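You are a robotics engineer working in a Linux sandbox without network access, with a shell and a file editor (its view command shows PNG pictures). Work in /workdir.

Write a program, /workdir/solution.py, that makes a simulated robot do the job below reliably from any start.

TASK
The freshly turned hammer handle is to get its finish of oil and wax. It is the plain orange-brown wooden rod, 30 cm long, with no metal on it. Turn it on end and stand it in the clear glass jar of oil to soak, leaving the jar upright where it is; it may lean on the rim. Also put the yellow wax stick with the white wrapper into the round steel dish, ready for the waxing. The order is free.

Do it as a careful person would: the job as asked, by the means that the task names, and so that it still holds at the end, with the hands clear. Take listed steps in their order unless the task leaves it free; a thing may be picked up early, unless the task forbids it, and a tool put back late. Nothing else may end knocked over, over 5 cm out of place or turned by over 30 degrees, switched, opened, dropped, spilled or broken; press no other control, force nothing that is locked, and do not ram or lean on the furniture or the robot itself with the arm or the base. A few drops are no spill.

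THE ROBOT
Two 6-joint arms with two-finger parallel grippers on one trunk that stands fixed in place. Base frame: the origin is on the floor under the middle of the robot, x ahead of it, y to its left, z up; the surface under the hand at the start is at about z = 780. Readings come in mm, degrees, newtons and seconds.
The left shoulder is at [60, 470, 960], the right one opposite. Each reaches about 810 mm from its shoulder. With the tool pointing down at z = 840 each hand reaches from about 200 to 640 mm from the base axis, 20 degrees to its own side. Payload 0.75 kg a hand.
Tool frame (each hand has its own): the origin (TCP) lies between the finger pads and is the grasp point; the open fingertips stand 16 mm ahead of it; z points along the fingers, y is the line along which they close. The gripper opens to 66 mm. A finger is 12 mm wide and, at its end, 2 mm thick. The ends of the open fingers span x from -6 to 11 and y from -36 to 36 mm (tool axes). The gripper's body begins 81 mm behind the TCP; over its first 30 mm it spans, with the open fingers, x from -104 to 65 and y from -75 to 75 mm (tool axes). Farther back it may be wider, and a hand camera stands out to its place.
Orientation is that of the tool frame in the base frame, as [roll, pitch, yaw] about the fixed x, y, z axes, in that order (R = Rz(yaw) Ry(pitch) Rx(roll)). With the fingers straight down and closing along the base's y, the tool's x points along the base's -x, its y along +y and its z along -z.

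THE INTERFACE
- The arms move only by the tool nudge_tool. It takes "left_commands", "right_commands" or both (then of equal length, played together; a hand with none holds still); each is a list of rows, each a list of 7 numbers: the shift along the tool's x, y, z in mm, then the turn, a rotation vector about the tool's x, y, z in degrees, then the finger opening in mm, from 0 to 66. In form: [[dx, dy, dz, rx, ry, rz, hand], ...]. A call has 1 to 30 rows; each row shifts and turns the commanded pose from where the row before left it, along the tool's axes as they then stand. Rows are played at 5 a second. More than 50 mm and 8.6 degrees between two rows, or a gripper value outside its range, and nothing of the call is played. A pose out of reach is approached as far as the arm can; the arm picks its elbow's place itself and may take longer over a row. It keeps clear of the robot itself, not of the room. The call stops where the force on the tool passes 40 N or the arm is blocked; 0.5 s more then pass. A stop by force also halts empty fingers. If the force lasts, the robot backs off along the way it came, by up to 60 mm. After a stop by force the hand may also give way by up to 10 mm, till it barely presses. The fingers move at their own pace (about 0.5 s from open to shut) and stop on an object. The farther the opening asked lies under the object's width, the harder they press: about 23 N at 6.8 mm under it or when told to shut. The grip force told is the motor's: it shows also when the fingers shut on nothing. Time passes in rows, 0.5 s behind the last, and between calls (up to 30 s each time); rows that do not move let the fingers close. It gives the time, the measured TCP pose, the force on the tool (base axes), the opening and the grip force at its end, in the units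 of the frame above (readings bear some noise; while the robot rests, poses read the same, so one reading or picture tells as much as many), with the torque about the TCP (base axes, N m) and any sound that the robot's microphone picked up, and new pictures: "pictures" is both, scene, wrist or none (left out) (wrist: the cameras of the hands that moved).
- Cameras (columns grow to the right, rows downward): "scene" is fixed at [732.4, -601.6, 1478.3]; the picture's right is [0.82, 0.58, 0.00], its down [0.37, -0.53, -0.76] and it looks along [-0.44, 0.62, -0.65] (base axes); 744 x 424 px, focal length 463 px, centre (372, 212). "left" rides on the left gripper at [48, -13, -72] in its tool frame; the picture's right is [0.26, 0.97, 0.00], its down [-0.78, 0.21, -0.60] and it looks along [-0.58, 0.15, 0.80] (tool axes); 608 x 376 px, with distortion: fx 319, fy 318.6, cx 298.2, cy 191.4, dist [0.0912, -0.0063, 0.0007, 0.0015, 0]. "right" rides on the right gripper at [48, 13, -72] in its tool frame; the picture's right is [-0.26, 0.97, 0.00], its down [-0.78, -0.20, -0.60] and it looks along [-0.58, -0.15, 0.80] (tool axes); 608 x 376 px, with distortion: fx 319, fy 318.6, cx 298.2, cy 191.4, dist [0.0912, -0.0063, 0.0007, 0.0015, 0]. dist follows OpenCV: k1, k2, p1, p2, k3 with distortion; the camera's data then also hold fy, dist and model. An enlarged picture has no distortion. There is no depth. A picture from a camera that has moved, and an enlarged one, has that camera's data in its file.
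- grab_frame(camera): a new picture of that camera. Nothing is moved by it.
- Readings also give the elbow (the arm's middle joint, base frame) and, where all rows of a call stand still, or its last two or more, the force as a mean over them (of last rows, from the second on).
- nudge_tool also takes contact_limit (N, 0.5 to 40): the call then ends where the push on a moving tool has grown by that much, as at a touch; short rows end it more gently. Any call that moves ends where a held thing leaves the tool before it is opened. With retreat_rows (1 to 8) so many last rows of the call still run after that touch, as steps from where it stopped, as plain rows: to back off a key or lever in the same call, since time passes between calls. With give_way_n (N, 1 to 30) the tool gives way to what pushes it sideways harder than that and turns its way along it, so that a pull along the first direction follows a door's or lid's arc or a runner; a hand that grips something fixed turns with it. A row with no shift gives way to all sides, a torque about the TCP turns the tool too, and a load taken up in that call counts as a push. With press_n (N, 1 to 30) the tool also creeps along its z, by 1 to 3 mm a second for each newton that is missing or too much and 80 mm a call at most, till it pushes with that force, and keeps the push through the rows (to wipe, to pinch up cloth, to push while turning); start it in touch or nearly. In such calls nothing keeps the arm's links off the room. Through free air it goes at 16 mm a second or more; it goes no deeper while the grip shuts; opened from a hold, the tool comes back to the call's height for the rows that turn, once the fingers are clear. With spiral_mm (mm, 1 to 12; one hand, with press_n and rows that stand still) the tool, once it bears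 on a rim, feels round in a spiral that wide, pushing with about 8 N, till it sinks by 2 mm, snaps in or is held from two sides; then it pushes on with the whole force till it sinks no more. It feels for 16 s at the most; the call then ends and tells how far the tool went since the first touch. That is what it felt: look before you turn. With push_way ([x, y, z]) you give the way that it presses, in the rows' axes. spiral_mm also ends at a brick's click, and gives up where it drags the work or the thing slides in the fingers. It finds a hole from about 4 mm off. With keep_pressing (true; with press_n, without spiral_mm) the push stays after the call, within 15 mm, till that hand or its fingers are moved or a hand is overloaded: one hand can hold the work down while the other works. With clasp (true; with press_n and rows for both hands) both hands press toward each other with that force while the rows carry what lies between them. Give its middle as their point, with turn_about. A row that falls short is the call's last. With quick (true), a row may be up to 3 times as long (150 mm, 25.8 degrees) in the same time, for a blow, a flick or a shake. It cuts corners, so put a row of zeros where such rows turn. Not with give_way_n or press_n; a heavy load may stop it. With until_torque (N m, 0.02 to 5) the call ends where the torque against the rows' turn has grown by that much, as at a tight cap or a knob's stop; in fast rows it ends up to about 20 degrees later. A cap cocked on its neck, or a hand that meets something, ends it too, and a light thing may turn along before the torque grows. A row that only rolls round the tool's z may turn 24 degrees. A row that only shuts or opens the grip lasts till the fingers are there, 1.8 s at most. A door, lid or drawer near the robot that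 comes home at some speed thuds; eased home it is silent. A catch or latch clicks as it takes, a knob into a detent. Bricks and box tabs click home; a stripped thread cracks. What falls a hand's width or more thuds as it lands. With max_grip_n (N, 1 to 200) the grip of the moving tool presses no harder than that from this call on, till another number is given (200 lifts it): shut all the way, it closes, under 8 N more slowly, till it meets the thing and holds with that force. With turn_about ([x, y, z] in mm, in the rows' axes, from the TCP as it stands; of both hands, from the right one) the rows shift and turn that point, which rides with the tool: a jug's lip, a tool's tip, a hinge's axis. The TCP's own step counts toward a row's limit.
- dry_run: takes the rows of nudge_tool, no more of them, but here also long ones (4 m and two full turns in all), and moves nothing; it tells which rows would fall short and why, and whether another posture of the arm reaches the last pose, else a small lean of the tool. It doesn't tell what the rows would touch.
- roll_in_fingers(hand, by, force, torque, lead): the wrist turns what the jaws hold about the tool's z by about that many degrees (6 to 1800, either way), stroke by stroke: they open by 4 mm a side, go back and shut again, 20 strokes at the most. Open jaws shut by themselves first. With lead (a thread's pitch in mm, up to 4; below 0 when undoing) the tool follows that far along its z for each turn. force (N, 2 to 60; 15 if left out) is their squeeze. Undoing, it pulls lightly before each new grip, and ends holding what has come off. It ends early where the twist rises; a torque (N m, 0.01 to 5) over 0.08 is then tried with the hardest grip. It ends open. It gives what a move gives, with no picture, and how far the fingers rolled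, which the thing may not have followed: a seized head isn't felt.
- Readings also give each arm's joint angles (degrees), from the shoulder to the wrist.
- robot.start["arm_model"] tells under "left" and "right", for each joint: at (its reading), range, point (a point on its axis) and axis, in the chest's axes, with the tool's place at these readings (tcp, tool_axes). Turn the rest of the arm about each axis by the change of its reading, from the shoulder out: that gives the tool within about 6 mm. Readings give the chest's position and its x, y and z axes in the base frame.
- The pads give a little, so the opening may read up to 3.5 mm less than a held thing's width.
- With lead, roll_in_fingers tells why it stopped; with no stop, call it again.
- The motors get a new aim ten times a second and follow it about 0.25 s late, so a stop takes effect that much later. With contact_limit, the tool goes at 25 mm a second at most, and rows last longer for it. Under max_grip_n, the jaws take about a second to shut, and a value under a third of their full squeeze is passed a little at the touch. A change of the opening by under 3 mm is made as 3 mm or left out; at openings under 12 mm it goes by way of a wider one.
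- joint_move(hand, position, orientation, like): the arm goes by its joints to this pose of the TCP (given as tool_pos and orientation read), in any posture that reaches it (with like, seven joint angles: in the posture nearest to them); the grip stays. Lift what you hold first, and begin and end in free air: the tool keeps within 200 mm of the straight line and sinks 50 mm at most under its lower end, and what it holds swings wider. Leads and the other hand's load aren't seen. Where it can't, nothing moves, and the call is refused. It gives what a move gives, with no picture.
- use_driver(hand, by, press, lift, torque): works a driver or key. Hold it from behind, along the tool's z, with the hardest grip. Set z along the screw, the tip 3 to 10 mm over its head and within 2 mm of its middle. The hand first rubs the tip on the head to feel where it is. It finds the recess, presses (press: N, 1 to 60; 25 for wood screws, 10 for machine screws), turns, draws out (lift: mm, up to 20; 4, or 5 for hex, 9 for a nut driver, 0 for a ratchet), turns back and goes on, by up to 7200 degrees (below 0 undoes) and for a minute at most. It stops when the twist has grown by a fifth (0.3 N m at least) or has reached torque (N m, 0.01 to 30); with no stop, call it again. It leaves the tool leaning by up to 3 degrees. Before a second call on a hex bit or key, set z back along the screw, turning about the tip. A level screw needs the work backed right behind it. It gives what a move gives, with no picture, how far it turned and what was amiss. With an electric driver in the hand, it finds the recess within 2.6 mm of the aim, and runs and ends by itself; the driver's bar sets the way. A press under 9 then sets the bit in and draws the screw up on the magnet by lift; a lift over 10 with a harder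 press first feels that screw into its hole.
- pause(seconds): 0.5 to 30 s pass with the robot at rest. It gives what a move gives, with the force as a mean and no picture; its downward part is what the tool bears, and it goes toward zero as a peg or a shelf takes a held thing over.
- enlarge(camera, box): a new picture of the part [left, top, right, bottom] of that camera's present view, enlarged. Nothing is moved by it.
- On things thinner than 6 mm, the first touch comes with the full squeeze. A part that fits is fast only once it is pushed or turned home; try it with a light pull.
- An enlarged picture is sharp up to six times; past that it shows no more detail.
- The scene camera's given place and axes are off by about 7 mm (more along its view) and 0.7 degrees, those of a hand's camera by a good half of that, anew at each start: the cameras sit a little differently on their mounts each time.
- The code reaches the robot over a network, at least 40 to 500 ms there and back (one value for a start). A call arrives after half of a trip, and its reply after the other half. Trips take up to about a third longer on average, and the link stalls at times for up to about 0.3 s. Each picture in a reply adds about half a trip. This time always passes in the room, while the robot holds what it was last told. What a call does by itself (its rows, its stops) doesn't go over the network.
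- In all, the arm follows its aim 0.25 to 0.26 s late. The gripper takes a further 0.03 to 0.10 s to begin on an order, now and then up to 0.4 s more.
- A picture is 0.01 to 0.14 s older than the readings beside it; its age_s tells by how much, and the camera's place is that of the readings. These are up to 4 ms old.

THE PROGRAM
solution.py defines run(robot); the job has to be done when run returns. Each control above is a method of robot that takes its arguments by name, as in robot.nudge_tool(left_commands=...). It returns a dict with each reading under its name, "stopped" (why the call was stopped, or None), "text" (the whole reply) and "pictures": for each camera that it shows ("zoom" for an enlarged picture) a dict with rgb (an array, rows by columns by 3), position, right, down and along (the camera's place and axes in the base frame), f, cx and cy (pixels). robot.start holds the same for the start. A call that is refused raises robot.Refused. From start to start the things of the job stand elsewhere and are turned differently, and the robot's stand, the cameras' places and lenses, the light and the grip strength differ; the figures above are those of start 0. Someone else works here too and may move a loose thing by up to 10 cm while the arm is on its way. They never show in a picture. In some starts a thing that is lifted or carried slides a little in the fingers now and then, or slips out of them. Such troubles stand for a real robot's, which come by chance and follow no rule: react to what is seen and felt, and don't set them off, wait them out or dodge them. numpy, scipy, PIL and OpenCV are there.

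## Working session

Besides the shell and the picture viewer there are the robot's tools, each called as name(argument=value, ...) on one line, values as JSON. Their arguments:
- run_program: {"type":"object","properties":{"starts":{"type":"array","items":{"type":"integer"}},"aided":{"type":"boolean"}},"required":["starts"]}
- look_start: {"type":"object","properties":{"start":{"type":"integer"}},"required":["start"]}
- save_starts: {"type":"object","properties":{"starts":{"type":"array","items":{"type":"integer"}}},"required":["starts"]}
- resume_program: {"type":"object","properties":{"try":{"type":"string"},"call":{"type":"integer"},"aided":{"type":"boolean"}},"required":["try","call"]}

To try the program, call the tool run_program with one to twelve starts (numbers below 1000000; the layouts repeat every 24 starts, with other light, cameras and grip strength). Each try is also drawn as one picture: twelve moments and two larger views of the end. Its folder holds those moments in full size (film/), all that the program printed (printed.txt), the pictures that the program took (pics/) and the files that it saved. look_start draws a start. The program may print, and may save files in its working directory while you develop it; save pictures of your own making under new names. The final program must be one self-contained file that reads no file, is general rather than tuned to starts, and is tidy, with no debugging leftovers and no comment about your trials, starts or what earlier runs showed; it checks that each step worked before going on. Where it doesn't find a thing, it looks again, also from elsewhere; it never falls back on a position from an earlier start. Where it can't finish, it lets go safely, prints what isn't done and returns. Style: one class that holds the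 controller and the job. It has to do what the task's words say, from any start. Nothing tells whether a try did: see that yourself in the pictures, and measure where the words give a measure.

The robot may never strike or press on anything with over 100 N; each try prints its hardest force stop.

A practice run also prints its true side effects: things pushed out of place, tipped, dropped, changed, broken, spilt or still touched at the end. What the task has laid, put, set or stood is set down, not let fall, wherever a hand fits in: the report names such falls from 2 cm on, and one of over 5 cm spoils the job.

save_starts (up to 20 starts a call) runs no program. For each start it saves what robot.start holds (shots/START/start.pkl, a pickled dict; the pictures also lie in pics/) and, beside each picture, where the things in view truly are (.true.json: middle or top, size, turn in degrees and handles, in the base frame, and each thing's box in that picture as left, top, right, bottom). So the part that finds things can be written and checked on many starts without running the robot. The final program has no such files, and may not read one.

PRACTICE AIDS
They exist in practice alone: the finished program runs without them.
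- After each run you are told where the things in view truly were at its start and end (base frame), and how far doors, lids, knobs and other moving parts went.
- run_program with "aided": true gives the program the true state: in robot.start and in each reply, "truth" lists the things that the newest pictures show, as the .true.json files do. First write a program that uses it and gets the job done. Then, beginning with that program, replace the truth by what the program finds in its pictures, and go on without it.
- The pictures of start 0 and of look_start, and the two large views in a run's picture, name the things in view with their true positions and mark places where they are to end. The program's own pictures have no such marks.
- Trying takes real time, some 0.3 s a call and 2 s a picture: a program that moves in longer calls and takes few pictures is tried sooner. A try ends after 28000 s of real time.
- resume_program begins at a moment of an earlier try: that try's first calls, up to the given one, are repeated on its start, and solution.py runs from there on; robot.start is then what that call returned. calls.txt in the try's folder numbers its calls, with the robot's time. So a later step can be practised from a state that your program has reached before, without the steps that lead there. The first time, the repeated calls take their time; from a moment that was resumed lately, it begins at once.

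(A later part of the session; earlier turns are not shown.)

```bash
cd /workdir; cat dev/wrap.py; ls runs/028_start140; cut -c1-220 runs/028_start133/log.txt | head -150
```

```text
# ---- development wrapper
import copy, pickle, time, traceback
np.set_printoptions(precision=1, suppress=True, linewidth=200)
TRUE = {'hammer handle': 'handle', 'wax stick': 'wax', 'jar of finishing oil': 'jar', 'steel oil dish': 'dish'}
MOSAIC = False
LOG = open('log.txt', 'w')
def log(*a): print(*a, file=LOG, flush=True)
class Spy:
    def __init__(self, robot):
        self.r = robot; self.start = robot.start; self.Refused = robot.Refused; self.n = 0; self.pics = []; self.truth = {}; self.last = robot.start
    def __getattr__(self, name):
        def call(**k):
            try: r = getattr(self.r, name)(**k)
            except self.Refused as e:
                log('   refused', name, str(e)[:200]); raise
            self.n += 1
            if name == 'enlarge':
                p = dict(r['pictures']['zoom']); p['rgb'] = cv2.imencode('.png', p['rgb'])[1]; self.pics.append(p)
                for t in r.get('truth') or []:
                    if t['name'] in TRUE: self.truth[TRUE[t['name']]] = t
            else:
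                self.last = r
                if r['stopped']: log(f'   #{self.n} stopped:', r['stopped'][:90])
                if 'sound' in r: log(f'   #{self.n} sound', r['sound'])
            return r
        return call
class Debug(FinishingJob):
    records = []; fits = []; count = 0
    def refine(self, view, shape, guess, play, reach=5.0):
        fit = super().refine(view, shape, guess, play, reach); self.fits.append((shape, view.pose.copy(), fit)); return fit
    def traced(self, method, *a):
        state = copy.deepcopy({k: v for k, v in self.__dict__.items() if k not in ('robot', 'overview')})
        self.robot.pics = []; self.fits.clear(); self.robot.truth = {}
        out = None
        try:
            self.depth += 1; out = getattr(super(), method)(*a); return out
        finally:
            self.depth -= 1
            a = tuple(None if isinstance(x, SimpleNamespace) else x for x in a); self.records.append((method, a, state, list(self.robot.pics), dict(self.robot.truth))); k = len(self.records) - 1
            names = {id(s): n for n, s in SHAPES.items()}
            log(f'[{k}] #{self.robot.n} {method}{a} -> {out}:', ' '.join(f'{f.view.camera[0]}:{names.get(id(s), "f")[0]} {f.score:.2f}/{f.seen:.2f}' for s, _, f in self.fits))
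            ims = {}
            for s, P, f in self.fits:
                v = copy.copy(f.view); v.pose = P
                if id(f.view) not in ims:
                    im = v.rgb[..., ::-1].copy(); im[v.clear == 0] = im[v.clear == 0] // 2 + np.uint8([50, 0, 0]); ims[id(f.view)] = im
                for u in self.project(v, place(f.pose, self.outline(v, s, f.pose, 4.0)[0]))[0]:
                    if abs(u).max() < 5000: cv2.circle(ims[id(f.view)], (int(u[0] * 4), int(u[1] * 4)), 4, (255, 255, 0) if f.score > .45 else (0, 0, 255), -1, 16, 2)
            for j, im in enumerate(ims.values()): cv2.imwrite(f'd{k:02d}_{j}.jpg', im)
            if method == 'look':
                log('      bias', *[f'{h[0]} {a_.shift} {np.degrees(Rotation.from_matrix(a_.twist).as_rotvec())}' for h, a_ in self.arms.items()])
                if self.load:
                    n = self.load.name; v = STICKS[n].vessel; T = self.robot.truth; X = self.things[n]
                    log('      held', self.load.held[:3, 3], 'axis', self.load.held[:3, 0] * 100, 'rel', X[:3, 3] - self.things[v][:3, 3], 'dir', X[:3, 0] * 100,
                        *(['TRUE', np.array(T[n]['centre']) - [*T[v]['centre'][:2], TABLE], T[n]['tilt'], T[n]['yaw']] if n in T and v in T else []))
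    def look(self, wanted, cameras, landmarks=False): return self.traced('look', wanted, cameras, landmarks)
    def calibrate(self, *a): return self.traced('calibrate', *a)
    def refresh(self): return self.traced('refresh') if not self.inner else super().refresh()
    inner = False
    def in_vessel(self, camera, name, rival=0): return super().in_vessel(camera, name, rival) if self.depth else self.traced('in_vessel', camera, name, rival)
    depth = 0
    def find(self, name, whole=None):
        out = self.traced('find', name, whole)
        if name in self.things: log('      at', self.things[name][:3, 3], self.things[name][:3, 0] * 100, name in self.done)
    def choose_grasp(self, name):
        t = time.time(); h, g, f = super().choose_grasp(name); z = g[:3, 2]
        log(f'GRASP {name} {h} at {g[0,3]:.0f} tilt {np.degrees(np.arcsin(z[0])):.0f} lean {np.degrees(np.arctan2(z[1],-z[2])):.0f} x{np.sign(g[0,0])} flip {f} {time.time()-t:.1f}s'); return h, g, f
    def push(self, hand, shift, spin=np.zeros(3), step=15.0):
        a = self.arms[hand].reading; r = super().push(hand, shift, spin, step); d, w = offset(a, self.arms[hand].reading)
        log(f'   #{self.robot.n} push {hand[0]} {shift} {np.degrees(spin)} got {d} {np.degrees(w)} F {np.array(self.robot.last[hand+"_ft_force"])} gap {self.arms[hand].gap} z {self.tool(hand)[2,3]:.1f}'); return r
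    def swing(self, hand, joints):
        r = super().swing(hand, joints); log(f'   #{self.robot.n} swing {hand[0]} {joints} -> {self.arms[hand].joints - joints} at {self.tool(hand)[:3,3]} gap {self.arms[hand].gap} t {self.robot.last["clock"]}'); return r
    def set_fingers(self, hand, opening):
        super().set_fingers(hand, opening); log(f'   #{self.robot.n} fingers {hand[0]} {opening} -> {self.arms[hand].gap} {self.robot.last[hand+"_grasp_force"]}')
    def attempt(self, step, *a):
        def logged(*b):
            try: return step(*b)
            except Exception as e:
                log('SETBACK', repr(e)); raise
        return super().attempt(logged, *a)
    def follow(self, hand, joints):
        r = super().follow(hand, joints); log(f'   #{self.robot.n} follow {hand[0]} {joints} -> {self.arms[hand].joints - joints} at {self.tool(hand)[:3,3]} gap {self.arms[hand].gap} {r}'); return r
    def choose_spot(self, onward):
        r = super().choose_spot(onward); log('SPOT', onward, round(r[0], 1)); return r
    def nearest_berth(self):
        s, f = super().nearest_berth(); X = s[2] @ self.load.held
        log('      berth', X[:3, 0] * 100, 'cost', self.strain(self.load.hand, s, self.load.name)[0]); return s, f
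    def put(self): log('PUT'); return super().put()
    def lay_down(self, *a): log('LAY', a[0][:2, 3], a[0][:2, 0] * 100); return super().lay_down(*a)
    def set_down(self, *a): log('SET DOWN'); return super().set_down(*a)
def run(robot):
    if MOSAIC:
        H, W = robot.start['pictures']['scene']['rgb'].shape[:2]; tiles = []
        for j in range(4):
            for i in range(4):
                p = dict(robot.enlarge(camera='scene', box=[i * W // 4, j * H // 4, (i + 1) * W // 4, (j + 1) * H // 4])['pictures']['zoom']); p['rgb'] = cv2.imencode('.jpg', p['rgb'][..., ::-1], [1, 97])[1]; tiles.append(p)
        pickle.dump((dict(robot.start), tiles), open('mosaic.pkl', 'wb'))
    J = Debug(Spy(robot)); t = time.time(); c = time.process_time()
    try: J.run()
    except Exception: log(traceback.format_exc()); print(traceback.format_exc()[-700:])
    log('END', J.robot.last['clock'], 'calls', J.robot.n, 'real', round(time.time() - t), 'cpu', round(time.process_time() - c))
    pickle.dump(J.records, open('records.pkl', 'wb'))
calls.txt
d00_0.jpg
d01_0.jpg
d02_0.jpg
d03_0.jpg
d03_1.jpg
d04_0.jpg
d05_0.jpg
d05_1.jpg
d06_0.jpg
d07_0.jpg
d08_0.jpg
d08_1.jpg
d08_2.jpg
d08_3.jpg
d09_0.jpg
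d10_0.jpg
d11_0.jpg
d11_1.jpg
d12_0.jpg
d13_0.jpg
d13_1.jpg
d14_0.jpg
d15_0.jpg
d15_1.jpg
d16_0.jpg
d16_1.jpg
d16_2.jpg
d16_3.jpg
d17_0.jpg
d18_0.jpg
d19_0.jpg
d19_1.jpg
d20_0.jpg
d20_1.jpg
d20_2.jpg
d21_0.jpg
d21_1.jpg
d22_0.jpg
d22_1.jpg
d22_2.jpg
d22_3.jpg
d22_4.jpg
d22_5.jpg
d23_0.jpg
d23_1.jpg
d23_2.jpg
d23_3.jpg
d23_4.jpg
d23_5.jpg
d24_0.jpg
d25_0.jpg
d26_0.jpg
d26_1.jpg
d27_0.jpg
d27_1.jpg
d27_2.jpg
d28_0.jpg
d29_0.jpg
d30_0.jpg
d31_0.jpg
d32_0.jpg
d32_1.jpg
d33_0.jpg
d33_1.jpg
d33_2.jpg
d34_0.jpg
d35_0.jpg
d36_0.jpg
d37_0.jpg
d38_0.jpg
d38_1.jpg
d39_0.jpg
d39_1.jpg
d39_2.jpg
d40_0.jpg
d41_0.jpg
d42_0.jpg
d43_0.jpg
d44_0.jpg
d44_1.jpg
d45_0.jpg
d45_1.jpg
d45_2.jpg
d46_0.jpg
d47_0.jpg
d48_0.jpg
d49_0.jpg
d50_0.jpg
d50_1.jpg
d51_0.jpg
d51_1.jpg
d51_2.jpg
d52_0.jpg
d53_0.jpg
d54_0.jpg
d55_0.jpg
d56_0.jpg
d56_1.jpg
d57_0.jpg
d57_1.jpg
d57_2.jpg
d58_0.jpg
d59_0.jpg
d60_0.jpg
d61_0.jpg
d62_0.jpg
d62_1.jpg
d63_0.jpg
d63_1.jpg
d63_2.jpg
d64_0.jpg
d65_0.jpg
d66_0.jpg
d66_1.jpg
d67_0.jpg
d67_1.jpg
d68_0.jpg
d68_1.jpg
d68_2.jpg
d68_3.jpg
d69_0.jpg
d69_1.jpg
d69_2.jpg
d69_3.jpg
d70_0.jpg
d70_1.jpg
d70_2.jpg
d70_3.jpg
d71_0.jpg
d72_0.jpg
film
film.png
log.txt
pics
printed.txt
records.pkl
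solution.py
[0] #1 calibrate('left',) -> None: l:f 0.91/0.56
[1] #2 calibrate('right',) -> None: r:f 0.91/0.54
[2] #4 find('dish', None) -> None: s:d 0.88/1.00
      at [449.7 116.5 780. ] [100.   0.   0.] False
[3] #9 find('wax', None) -> None: s:w 0.68/1.00 s:w 0.22/1.00 s:w 0.28/1.00 s:w 0.24/1.00 s:w 0.28/0.78 s:w 0.19/0.80 s:w 0.40/1.00 s:w 0.19/1.00 s:w 0.21/1.00 s:w 0.21/1.00 s:w 0.14/1.00
      at [ 602.5 -119.9  791. ] [66.7 74.5  0. ] False
[4] #13 find('jar', None) -> None: s:j 0.62/1.00 s:j 0.31/0.97 s:j 0.46/1.00 s:j 0.35/1.00
      at [627.   -9.8 780. ] [100.   0.   0.] False
[5] #15 find('handle', None) -> None: s:h 0.98/1.00 s:h 0.67/1.00 s:h 0.06/1.00 s:h 0.06/1.00
      at [ 391.  -252.4  796.3] [ -1.5 100.    0. ] False
[6] #16 look({}, ['left'], True) -> True: l:d 0.90/1.00 l:w 0.53/0.65 l:j 0.79/1.00 l:h 0.86/0.39
      bias l [-8.2  6.1 -2.6] [1.9 0.1 2. ] r [0. 0. 0.] [0. 0. 0.]
[7] #17 look({}, ['right'], True) -> True: r:d 0.18/0.09 r:w 0.77/1.00 r:j 0.54/0.25 r:h 0.96/1.00
      bias l [-8.2  6.1 -2.6] [1.9 0.1 2. ] r [ 5.2 13.4  2.6] [ 2.4 -0.  -4.8]
GRASP wax right at 10 tilt 20 lean 0 x-1.0 flip 0 3.7s
   #18 swing l [ 27.6 -25.7 106.9  -1.9  98.9   4.4] -> [ 0.2 -1.1 -0.2  0.1  0.2  0.5] at [ 246.3  380.9 1105.2] gap 66.0 t 26.8
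   #19 fingers r 44 -> 43.9 0.1
   #20 swing r [ 28.5  40.3  57.1   9.7  61.4 -18.7] -> [ 0.1 -1.8  0.9 -0.4  0.6  0.4] at [ 582.6 -141.7  942.5] gap 43.9 t 30.4
[8] #24 refresh() -> False: s:d 0.87/1.00 s:w 0.70/1.00 s:w 0.17/1.00 s:j 0.60/1.00 s:h 0.98/0.97 s:h 0.69/0.98
   #25 push r [ -0.2  -0.6 -65.9] [-2.4  4.5 -0.1] got [  2.4   1.3 -63.9] [-1.9  4.   0. ] F [-19.6 -10.3  -0.8] gap 43.9 z 878.6
[9] #26 look({'wax': 17.5}, ['right'], True) -> True: r:w 0.81/0.83 r:d 0.02/0.03 r:j 0.60/0.43 r:h 0.00/0.00
      bias l [-8.2  6.1 -2.6] [1.9 0.1 2. ] r [-4.  13.6 -8.3] [ 1.7  0.  -7.1]
   #27 push r [ 29.3  22.9 -31. ] [-0.5  0.8 -2.6] got [ 29.9  19.5 -33.8] [-0.4  0.9 -2.4] F [-30.6 -18.1  -0.8] gap 43.9 z 833.9
   #28 push r [-0.6  3.4  0. ] [-0. -0. -0.] got [-0.5  3.6  0.1] [ 0.   0.1 -0.1] F [-30.4 -17.8  -2. ] gap 43.9 z 834.0
[10] #29 look({'wax': 17.5}, ['right'], True) -> True: r:w 0.74/0.70 r:d 0.00/0.00 r:j 0.36/0.22 r:h 0.00/0.00
      bias l [-8.2  6.1 -2.6] [1.9 0.1 2. ] r [-4.3 12.8 -6.4] [ 1.5 -0.4 -7.1]
   #30 push r [  4.6   5.4 -34.2] [ 0. -0. -0.] got [  4.4   5.1 -33.8] [-0.3  0.2 -0. ] F [-28.6 -17.9   2.4] gap 44.2 z 802.1
   #31 fingers r 0 -> 23.2 33.3
   #32 push r [ 0.9 -0.5 58.4] [ 1.1 -1.1 -0.1] got [-3.3 -0.9 32.1] [-0.1  1.1  0. ] F [-4.6 -2.6 -8.9] gap 23.2 z 830.4
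   #33 push r [ 4.2  0.4 26.3] [ 1.2 -2.2 -0.2] got [ 6.   1.9 29.8] [ 1.4 -2.2 -0.2] F [27.2 16.1 -4.3] gap 23.2 z 860.2
PUT
[11] #36 refresh() -> False: s:d 0.86/1.00 s:j 0.59/0.96 s:h 0.98/1.00 s:h 0.68/1.00
   #36 fingers l 66.0 -> 66.0 0.0
   #37 swing l [ 63.4 -26.4 140.  -30.4  37.3  49.7] -> [-0.3 -1.2 -0.2  0.3  0.5 -0.3] at [241.2 238.5 979.9] gap 66.0 t 52.2
[12] #39 look({'dish': 18}, ['scene', 'left'], False) -> True: s:d 0.87/1.00 l:d 0.97/1.00
      bias l [-9.9  9.5  1.6] [ 1.4 -0.8  1.8] r [-4.3 12.8 -6.4] [ 1.5 -0.4 -7.1]
      held [11.7 -0.   3.7] axis [-94.9  -0.   31.7] rel [ 155.4 -234.6   73.3] dir [67.1 74.1  3. ]
   #40 swing r [29.2 59.  35.  19.6 90.  -2.2] -> [ 0.2  1.3 -0.7 -0.5 -0.1  0. ] at [ 524.1 -118.8  838.2] gap 23.2 t 56.0
   #41 swing r [35.8 47.1 42.4 18.5 69.7 -3.6] -> [ 0.   1.1 -0.6 -0.2  0.8  0.2] at [532.2 -41.  930.1] gap 23.2 t 57.4
   #42 swing r [ 50.1  50.7  52.6  40.   33.7 -43.9] -> [-0.2 -1.3 -0.5 -0.9  0.9  0.9] at [454.3 127.8 925.4] gap 23.2 t 59.1
[13] #45 look({'wax': 60, 'dish': 18}, ['scene', 'left', 'right'], False) -> True: s:w 0.42/0.64 s:d 0.83/0.78 l:w 0.70/0.78 l:d 0.96/1.00 r:w 0.37/0.25 r:d 0.00/0.00
      bias l [-10.6   9.7   2.7] [ 1.3 -0.7  1.9] r [-12.9  15.1  -6.6] [-1.  -0.4 -3.2]
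      held [52.5  0.  -8.5] axis [-95.   -0.   31.1] rel [-16.5 -22.4 108.1] dir [25.3 77.2 58.4]
      berth [19.8 74.  64.3] cost [4.9 4.9]
   #46 push r [14.2 24.4  5.2] [ 3.  -4.8  0.2] got [13.4 23.5 -0.5] [ 2.7 -4.7  0.1] F [-19.9 -23.3   0.3] gap 22.6 z 924.7
[14] #49 look({'wax': 60, 'dish': 18}, ['scene', 'left', 'right'], False) -> True: s:w 0.08/0.37 s:d 0.84/0.75 l:w 0.87/0.76 l:d 0.96/0.84 r:w 0.75/0.34 r:d 0.00/0.00
      bias l [-9.8  9.6  2.8] [ 1.  -0.6  2.7] r [-7.5  6.  -9.4] [2.6 0.6 8.2]
      held [49.3  0.  -2.5] axis [-96.1  -0.   27.6] rel [ -2.6   2.5 103.1] dir [39.4 66.1 63.8]
      berth [26.2 72.  64.3] cost [5.8 5.8]
   #50 push r [-2.8  4.6  0.6] [-3.  -7.1  4.4] got [-1.9  4.7  0.6] [-2.8 -7.   4.5] F [-21.4 -23.7  -0.7] gap 22.6 z 922.5
[15] #53 look({'wax': 60, 'dish': 18}, ['scene', 'left', 'right'], False) -> True: s:w 0.37/0.21 s:d 0.86/0.75 l:w 0.81/0.74 l:d 0.96/0.87 r:w 0.78/0.39 r:d 0.00/0.00
      bias l [-7.2 15.6  5.2] [ 1.7 -0.2  4.5] r [ -1.2   1.9 -10.5] [ 4.6  0.9 13.2]
      held [48.8  0.  -2.4] axis [-96.3  -0.   27.1] rel [  4.6   1.5 102.9] dir [34.7 68.3 64.3]
      berth [32.4 69.4 64.3] cost [5.3 5.3]
   #54 push r [ -4.4   3.1 -32.3] [-1.4 -2.9 -0.7] got [ -3.8   4.4 -26. ] [-0.9 -3.3 -0.2] F [5.8 5.1 5.4] gap 22.6 z 895.4
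[16] #57 look({'wax': 24, 'dish': 18}, ['scene', 'left', 'right'], False) -> True: s:w 0.41/0.60 s:d 0.81/0.72 l:w 0.68/0.75 l:d 0.96/0.74 r:w 0.77/0.34 r:d 0.00/0.00
      bias l [-4.4 18.1  4.2] [ 2.2 -0.3  5.2] r [  3.3  -1.7 -13.4] [ 7.   1.4 22.8]
      held [46.7  0.  -2.2] axis [-95.1  -0.   30.9] rel [ 0.8  6.1 76. ] dir [47.6 64.  60.4]
      berth [38.3 66.3 64.3] cost [4.1 4.1]
   #58 push r [-3.8 -1.3  3.2] [-1.  -6.8  1.7] got [ -6.1  -4.7 -31.5] [-3.1 -4.9  1.8] F [22.  24.7 -7.3] gap 22.6 z 861.0
   #59 push r [ 2.3  3.4 27.6] [ 2.1 -1.9 -0. ] got [ 1.8  3.7 24.1] [ 1.6 -1.5 -0.1] F [ 2.6  2.4 -7.1] gap 22.6 z 885.1
[17] #62 look({'wax': 24, 'dish': 18}, ['scene', 'left', 'right'], False) -> True: s:w 0.15/0.78 s:d 0.79/0.72 l:w 0.61/0.79 l:d 0.96/0.71 r:w 0.83/0.43 r:d 0.00/0.00
      bias l [-2.7 21.5  3.5] [ 2.8 -0.5  5.7] r [  6.8  -6.3 -12.8] [11.8  0.3 30.3]
      held [44.1  0.  -2.3] axis [-91.   -0.   41.5] rel [ 0.9  4.4 69.8] dir [54.1 62.9 55.9]
      berth [45.8 65.4 60.2] cost [5.4 5.4]
   #63 push r [-1.5  1.6  3.1] [-0.2 -5.1  2.7] got [0.  3.2 6.5] [ 0.4 -5.3  2.9] F [20.6 22.2 -7.4] gap 22.6 z 892.2
   #64 push r [-1.9 -2.2  0. ] [-0.  0. -0.] got [-1.7 -1.6 -0.1] [0. 0. 0.] F [20.6 22.4 -9. ] gap 22.6 z 892.1
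[18] #67 look({'wax': 24, 'dish': 18}, ['scene', 'left', 'right'], False) -> True: s:w 0.61/0.62 s:d 0.77/0.74 l:w 0.58/0.85 l:d 0.96/0.72 r:w 0.69/0.44 r:d 0.00/0.00
      bias l [-3.7 20.8  0.1] [ 2.8 -1.1  4.8] r [ -6.7   0.8 -14.8] [3.8 0.7 9.2]
      held [39.8  0.  -0.1] axis [-96.    0.   27.8] rel [ 5.2  9.4 77.7] dir [ 5.4 74.6 66.4]
      berth [25.  68.7 68.2] cost [2.8 2.8]
   #68 push r [  4.6 -10.2   2.2] [ 4.4 14.  -2.5] got [ 1.6 -9.7 -0.5] [ 4.  13.5 -3.3] F [ 1.4  3.5 -8. ] gap 22.6 z 889.6
   #69 push r [3.1 0.  0. ] [0. 0. 0.] got [2.9 0.  6.2] [ 0.4 -0.1  0. ] F [-7.  -5.1 -5.9] gap 22.6 z 895.8
[19] #72 look({'wax': 24, 'dish': 18}, ['scene', 'left', 'right'], False) -> True: s:w 0.38/0.53 s:d 0.84/0.76 l:w 0.59/0.82 l:d 0.96/0.72 r:w 0.69/0.48 r:d 0.00/0.02
      bias l [-4.  21.1  2.3] [ 2.8 -0.8  5.2] r [ 0.7  6.9 -7.6] [ 6.5  0.8 17.5]
      held [53.5  0.  -4.2] axis [-95.7  -0.   28.9] rel [-2.8  1.8 80.2] dir [39.6 63.3 66.6]
      berth [30.9 66.3 68.2] cost [2.8 2.8]
   #73 push r [-1.4  1.7  1.5] [-1.4 -5.2  2.2] got [0.3 0.3 1.9] [-1.4 -4.9  2.7] F [ 0. -2. -5.] gap 22.6 z 904.9
   #74 push r [-1.5  1.7  0. ] [ 0. -0. -0.] got [-1.2  1.4  0.9] [ 0.1 -0.1  0.1] F [-4.2 -5.2 -4.6] gap 22.6 z 905.8
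SETBACK RuntimeError('the wax would not line up with the dish')
   #75 push r [-6.5 -7.8 60. ] [-0.8 -0.5  3.7] got [-5.4 -4.1 50.8] [-1.1 -0.1  3.5] F [-3.1 -2.8 -9.1] gap 22.6 z 956.6
PUT
[20] #78 refresh() -> False: s:d 0.85/0.82 s:j 0.66/1.00 s:h 0.98/0.72 s:h 0.76/0.60
   #78 fingers l 66.0 -> 66.0 0.2
   #79 swing l [ 69.4  -3.5 125.7 -43.2  41.4  80.5] -> [-0.3 -2.4  0.9  0.6 -0.3 -0.4] at [269.7 180.1 953.8] gap 66.0 t 101.5
[21] #81 look({'dish': 18}, ['scene', 'left'], False) -> True: s:d 0.86/0.83 l:d 0.95/1.00
      bias l [-8.  21.4 -1.2] [3.5 0.3 4.9] r [ 0.7  6.9 -7.6] [ 6.5  0.8 17.5]
      held [53.5  0.  -4.2] axis [-95.7  -0.   28.9] rel [ -1.   -2.8 136.1] dir [26.1 69.3 67.1]
   #82 swing r [ 50.9  49.6  47.1  36.4  33.8 -65.7] -> [-0.1  0.9  0.1  0.4  0.3 -0.3] at [463.  136.3 946.4] gap 22.6 t 104.3
   #83 swing r [56.3 47.9 46.2 -5.  31.9 -2. ] -> [-0.1  1.1  0.4  0.6  0.3 -0.7] at [469.8 132.  953.6] gap 22.5 t 106.0
   #84 swing r [ 60.4  49.8  51.4 -47.6  27.5  41.9] -> [-0.1 -0.7 -0.5  1.   0.7 -1. ] at [478.7 131.2 957.9] gap 22.3 t 107.9
[22] #87 look({'wax': 60, 'dish': 18}, ['scene', 'left', 'right'], False) -> True: s:w 0.23/0.80 s:d 0.82/0.75 l:w 0.97/0.78 l:d 0.95/1.00 r:w 0.81/0.34 r:d 0.00/0.00
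      bias l [-6.4 27.9 -0.8] [4.3 0.5 6.9] r [ 8.8 -5.7 -7.8] [ 7.4  1.9 25.9]
      held [52.6  0.  -7. ] axis [-92.4  -0.   38.3] rel [  5.   -7.1 136.4] dir [75.4 26.  60.4]
      berth [66.3 38.3 64.3] cost [3.4 3.4]
   #88 push r [-6.5 15.9  3.4] [-5.4 -5.6  5.2] got [-8.1 15.5  4.8] [-4.9 -5.3  5.7] F [-12.9 -27.2  -1.1] gap 22.3 z 962.5
[23] #91 look({'wax': 60, 'dish': 18}, ['scene', 'left', 'right'], False) -> True: s:w 0.31/0.83 s:d 0.83/0.72 l:w 0.94/0.78 l:d 0.95/1.00 r:w 0.67/0.35 r:d 0.00/0.00
      bias l [-5.6 30.6 -1. ] [4.8 0.5 7.7] r [  7.5  -6.1 -21.6] [ 6.7  0.4 23. ]
      held [ 34.9   0.  -11.5] axis [-92.3   0.   38.6] rel [  5.8   2.  142.9] dir [62.5 42.1 65.8]
      berth [56.8 32.8 75.5] cost [6. 6.]
   #92 push r [-10.3  -6.7   7. ] [ 5.4 -5.9 -2.5] got [ -7.7  -5.3 -18.6] [ 3.6 -5.3 -2.7] F [10.8 23.4 -7.3] gap 22.3 z 930.1
[24] #95 look({'wax': 60, 'dish': 18}, ['scene', 'left', 'right'], False) -> True: s:w 0.34/0.63 s:d 0.82/0.70 l:w 0.72/0.59 l:d 0.95/0.90 r:w 0.69/0.49 r:d 0.00/0.00
      bias l [-5.6 30.6 -1.9] [4.7 0.5 8.1] r [  8.1  -4.4 -17.1] [ 0.7 -2.8 25.9]
      held [38.3  0.  -9.9] axis [-90.8   0.   41.8] rel [  1.1   2.4 121.9] dir [58.3 34.8 73.4]
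      berth [53.7 37.6 75.5] cost [4.7 4.7]
   #96 push r [-5.2 -2.5  1.5] [-2.2 -3.5 -0. ] got [-6.2 -1.2  1.9] [-2.  -3.3  0.8] F [12.1 23.6 -7.9] gap 22.3 z 936.5
[25] #99 look({'wax': 60, 'dish': 18}, ['scene', 'left', 'right'], False) -> True: s:w 0.22/0.80 s:d 0.82/0.73 l:w 0.69/0.66 l:d 0.95/0.92 r:w 0.63/0.49 r:d 0.00/0.00
      bias l [-3.6 34.  -2.8] [5.4 0.4 8.8] r [ -1.   -4.7 -17. ] [-1.6 -6.9 23.5]
      held [33.2  0.  -6.5] axis [-89.9   0.   43.8] rel [ -5.7   2.1 126.6] dir [47.4 41.2 77.8]
      berth [50.3 42.2 75.5] cost [3.2 3.2]
   #100 push r [ 5.  -3.4 -1.4] [-0.5  2.4  0.4] got [ 1.9 -6.  -8.9] [-1.6  2.6 -0.4] F [-1.4 -1.3 -9.6] gap 22.3 z 927.7
   #101 push r [3.8 3.7 0. ] [ 0. -0.  0.] got [ 3.8  4.7 16.9] [ 1.3 -0.5  0.1] F [ -5.9 -10.6  -3. ] gap 22.3 z 944.6
   #102 push r [-0.7 -2.6  0. ] [-0.  0.  0.] got [ 0.5 -1.1 -1.7] [-0.  -0.2 -0.1] F [ 9.7 20.9 -4.5] gap 22.3 z 942.9
   #103 push r [-1.4 -1.5  0. ] [-0.  0.  0.] got [-0.7 -2.  -5.7] [-0.4  0.2 -0.2] F [10.8 22.7 -6.5] gap 22.3 z 937.2
SETBACK RuntimeError('the wax would not line up with the dish')
   #104 push r [ 3.6  4.7 29.3] [-0.3  1.4 -3.3] got [ 3.8  4.  42.5] [ 0.5  0.5 -2.8] F [ -7.6 -15.8  -3.3] gap 22.2 z 979.7
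PUT
[26] #107 refresh() -> False: s:d 0.88/1.00 s:j 0.67/1.00 s:h 0.98/0.94 s:h 0.70/0.80
   #107 fingers l 66.0 -> 66.0 0.0
   #108 swing l [ 62.7  -8.8 130.9 -40.7  32.9  67.2] -> [ 0.5 -0.4 -0.3 -0.5  0.7  1.1] at [285.9 210.4 949. ] gap 66.0 t 133.7
[27] #110 look({'dish': 18}, ['scene', 'left'], False) -> True: s:d 0.84/1.00 l:d 0.94/1.00
      bias l [ 0.8 32.8  1.1] [ 6.2 -0.   7.7] r [ -1.   -4.7 -17. ] [-1.6 -6.9 23.5]
      held [33.2  0.  -6.5] axis [-89.9   0.   43.8] rel [  2.1   3.5 170.6] dir [53.3 38.4 75.4]
   #111 swing r [ 60.9  48.8  56.3 -56.2  20.7  38.4] -> [ 0.1 -0.5 -0.5  0.3  0.9 -0.4] at [463.1 129.9 940.1] gap 22.2 t 136.0
[28] #114 look({'wax': 60, 'dish': 18}, ['scene', 'left', 'right'], False) -> True: s:w 0.07/0.61 s:d 0.84/0.77 l:w 0.81/0.82 l:d 0.94/0.99 r:w 0.50/0.74 r:d 0.00/0.00
      bias l [ 2.4 34.5  2.1] [6.6 0.4 8.8] r [ -2.2  -9.6 -12.9] [ 8.4 -3.8 26.4]
      held [38.2  0.  -2.5] axis [-88.7  -0.   46.2] rel [ -0.3  -0.9 129.4] dir [60.4 41.8 67.9]
      berth [59.9 41.9 68.2] cost [5.9 5.9]
   #115 push r [  2.1   1.7 -57.2] [1.  0.4 1.2] got [  1.5   1.6 -45.5] [ 2.1 -0.3  1.5] F [0.9 5.5 3.2] gap 22.2 z 898.7
[29] #118 look({'wax': 24, 'dish': 18}, ['scene', 'left', 'right'], False) -> True: s:w 0.53/0.26 s:d 0.82/0.76 l:w 0.47/0.76 l:d 0.91/0.71 r:w 0.46/0.24 r:d 0.00/0.00
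      bias l [ 1.8 35.1  1.3] [6.7 0.1 8.8] r [ -8.8  -0.9 -13.3] [ 5.6 -3.8 15.9]
      held [37.6  0.  -4.1] axis [-90.9   0.   41.8] rel [-1.8  4.1 84.8] dir [44.3 53.4 72. ]
      berth [56.9 39.8 71.9] cost [4.2 4.2]
   #119 push r [ 6.4 -9.1  0.3] [ 6.1  5.7 -6.6] got [ 5.  -8.4 -7. ] [ 5.6  6.2 -6. ] F [3.9 7.7 0.8] gap 22.2 z 891.3
[30] #122 look({'wax': 24, 'dish': 18}, ['scene', 'left', 'right'], False) -> True: s:w 0.52/0.48 s:d 0.83/0.76 l:w 0.61/0.79 l:d 0.90/0.67 r:w 0.71/0.35 r:d 0.00/0.00
      bias l [-2.2 30.8  0.3] [ 6.2 -0.4  5.7] r [-4.9  6.   0.3] [ 4.8 -4.3 13.8]
      held [52.3  0.  -3.2] axis [-93.8   0.   34.8] rel [ 0.4  3.8 77.4] dir [49.8 40.6 76.7]
      berth [53.7 37.6 75.5] cost [2.4 2.4]
   #123 push r [-0.4 -6.4 -0.8] [ 0.6  1.8 -2.3] got [  1.3  -8.5 -11.1] [-0.4  1.8 -2.4] F [ 7.8 11.1 -5.5] gap 22.2 z 893.8
   #124 push r [-1.7  3.7  0. ] [0. 0. 0.] got [-2.3  0.8 -0.9] [-0.   0.5 -0.2] F [ -5.4 -11.9   1.7] gap 22.2 z 892.9
   #125 push r [1.5 2.8 8.3] [ 0. -0.  0.] got [1.1 3.2 9. ] [ 0.1 -0.1 -0.1] F [ -5.7 -14.2   1.7] gap 22.2 z 901.9
[31] #128 look({'wax': 24, 'dish': 18}, ['scene', 'left', 'right'], False) -> True: s:w 0.42/0.50 s:d 0.83/0.75 l:w 0.64/0.76 l:d 0.92/0.73 r:w 0.85/0.47 r:d 0.00/0.00
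      bias l [-0.9 29.4  1.7] [5.5 0.2 7.4] r [-1.8  5.6  1.6] [ 8.5 -3.8 14.5]
      held [54.8  0.  -4.8] axis [-95.1  -0.   31.1] rel [-1.3 -1.5 74.8] dir [53.6 34.6 77. ]
      berth [56.8 32.8 75.5] cost [2.2 2.2]
SET DOWN
   #129 push r [ -0.   -0.  -16.3] [0. 0. 0.] got [ 1.9  1.1 -3.3] [ 0.8 -0.5 -0.5] F [-3.6 -6.5  5.6] gap 22.2 z 899.9
   #130 push r [ -0.  -0. -13.] [0. 0. 0.] got [ 0.1  0.6 -8.5] [ 0.4 -0.3  0. ] F [0.2 2.  3.8] gap 22.1 z 891.4
   #131 push r [-0. -0. -7.] [0. 0. 0.] got [-0.4 -0.3 -8.6] [-0.2  0.1 -0. ] F [-0.2 -0.7  5.1] gap 22.1 z 882.8
   #132 push r [-0. -0. -7.] [0. 0. 0.] got [ 0.4  0.6 -2.6] [ 0.3 -0.2  0. ] F [-2.1 -2.   6.9] gap 22.1 z 880.2
```

```bash
cd /workdir; cat dev/tile.py; python3 dev/tile.py 3 0.8 runs/028_start133/d10_0.jpg runs/028_start133/d13_0.jpg runs/028_start133/d13_1.jpg runs/028_start133/d13_2.jpg runs/028_start133/d16_0.jpg runs/028_start133/d16_1.jpg runs/028_start133/d16_2.jpg runs/028_start133/d18_1.jpg runs/028_start133/d18_2.jpg
```

```text
import sys, cv2, numpy as np
def tile(ims,cols=2,scale=1.0):
    h=max(i.shape[0] for i in ims); w=max(i.shape[1] for i in ims)
    rows=(len(ims)+cols-1)//cols
    M=np.zeros((rows*h,cols*w,3),np.uint8)
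    for k,i in enumerate(ims):
        M[k//cols*h:k//cols*h+i.shape[0],k%cols*w:k%cols*w+i.shape[1]]=i
    if scale!=1: M=cv2.resize(M,None,fx=scale,fy=scale,interpolation=cv2.INTER_AREA)
    return M
if __name__=='__main__':
    cols=int(sys.argv[1]); sc=float(sys.argv[2])
    ims=[]
    for f in sys.argv[3:]:
        im=cv2.imread(f); cv2.putText(im,f.split('/')[-1][:-4],(5,20),0,0.7,(255,255,255),2); ims.append(im)
    cv2.imwrite('/workdir/dev/v.png',tile(ims,cols,sc))
```

View /workdir/dev/v.png

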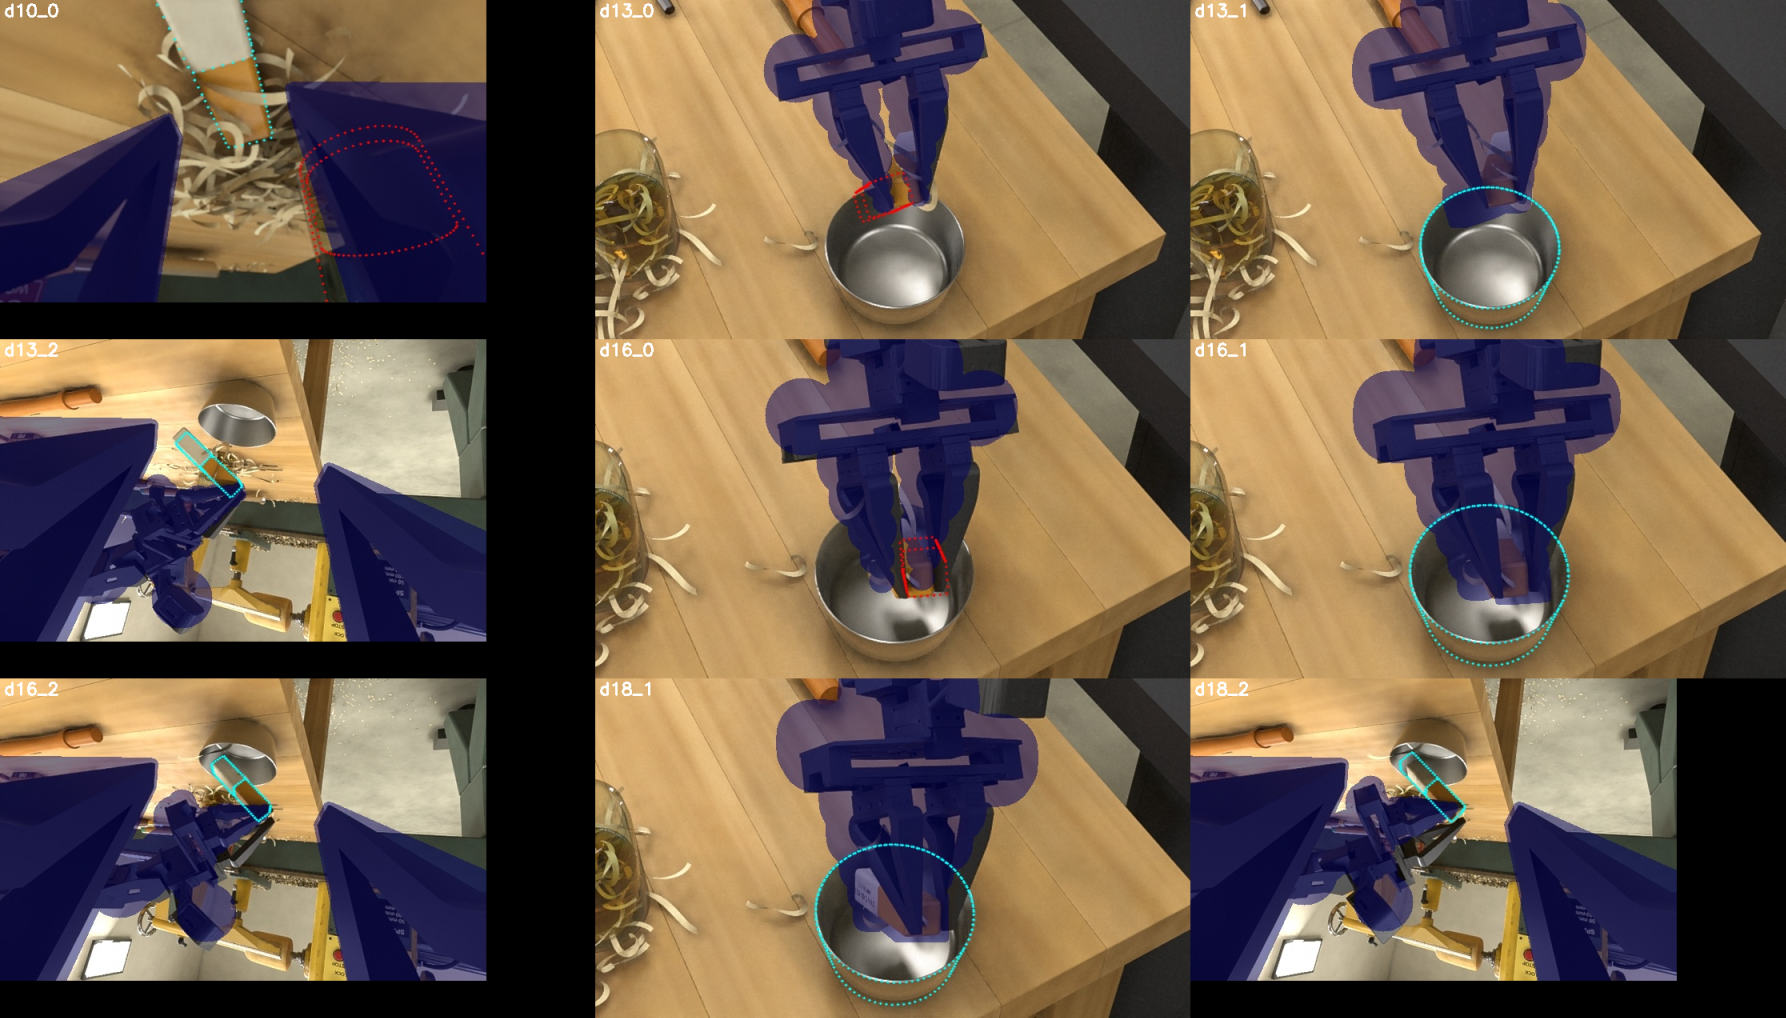

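```bash
cd /workdir; ls runs/028_start133/pics | head -60 | tr '\n' ' '; ls runs/028_start133/film; python3 dev/tile.py 3 0.8 runs/028_start133/d09_0.jpg runs/028_start133/d11_*.jpg runs/028_start133/d12_*.jpg runs/028_start133/d13_3.jpg runs/028_start133/d13_4.jpg runs/028_start133/d14_4.jpg
```

```text
000_left.json 000_left.png 000_right.json 000_right.png 000_scene.json 000_scene.png 001_zoom.json 001_zoom.png 002_zoom.json 002_zoom.png 003_zoom.json 003_zoom.png 004_zoom.json 004_zoom.png 005_zoom.json 005_zoom.png 006_zoom.json 006_zoom.png 008_zoom.json 008_zoom.png 009_zoom.json 009_zoom.png 010_zoom.json 010_zoom.png 011_zoom.json 011_zoom.png 012_zoom.json 012_zoom.png 013_zoom.json 013_zoom.png 015_zoom.json 015_zoom.png 016_zoom.json 016_zoom.png 018_zoom.json 018_zoom.png 019_zoom.json 019_zoom.png 020_zoom.json 020_zoom.png 026_zoom.json 026_zoom.png 027_zoom.json 027_zoom.png 028_zoom.json 028_zoom.png 029_zoom.json 029_zoom.png 032_zoom.json 032_zoom.png 035_zoom.json 035_zoom.png 042_zoom.json 042_zoom.png 043_zoom.json 043_zoom.png 044_zoom.json 044_zoom.png 047_zoom.json 047_zoom.png 00_0s.png
01_18s.png
02_35s.png
03_52s.png
04_72s.png
05_88s.png
06_108s.png
07_128s.png
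08_155s.png
09_182s.png
10_216s.png
11_246s.png
```

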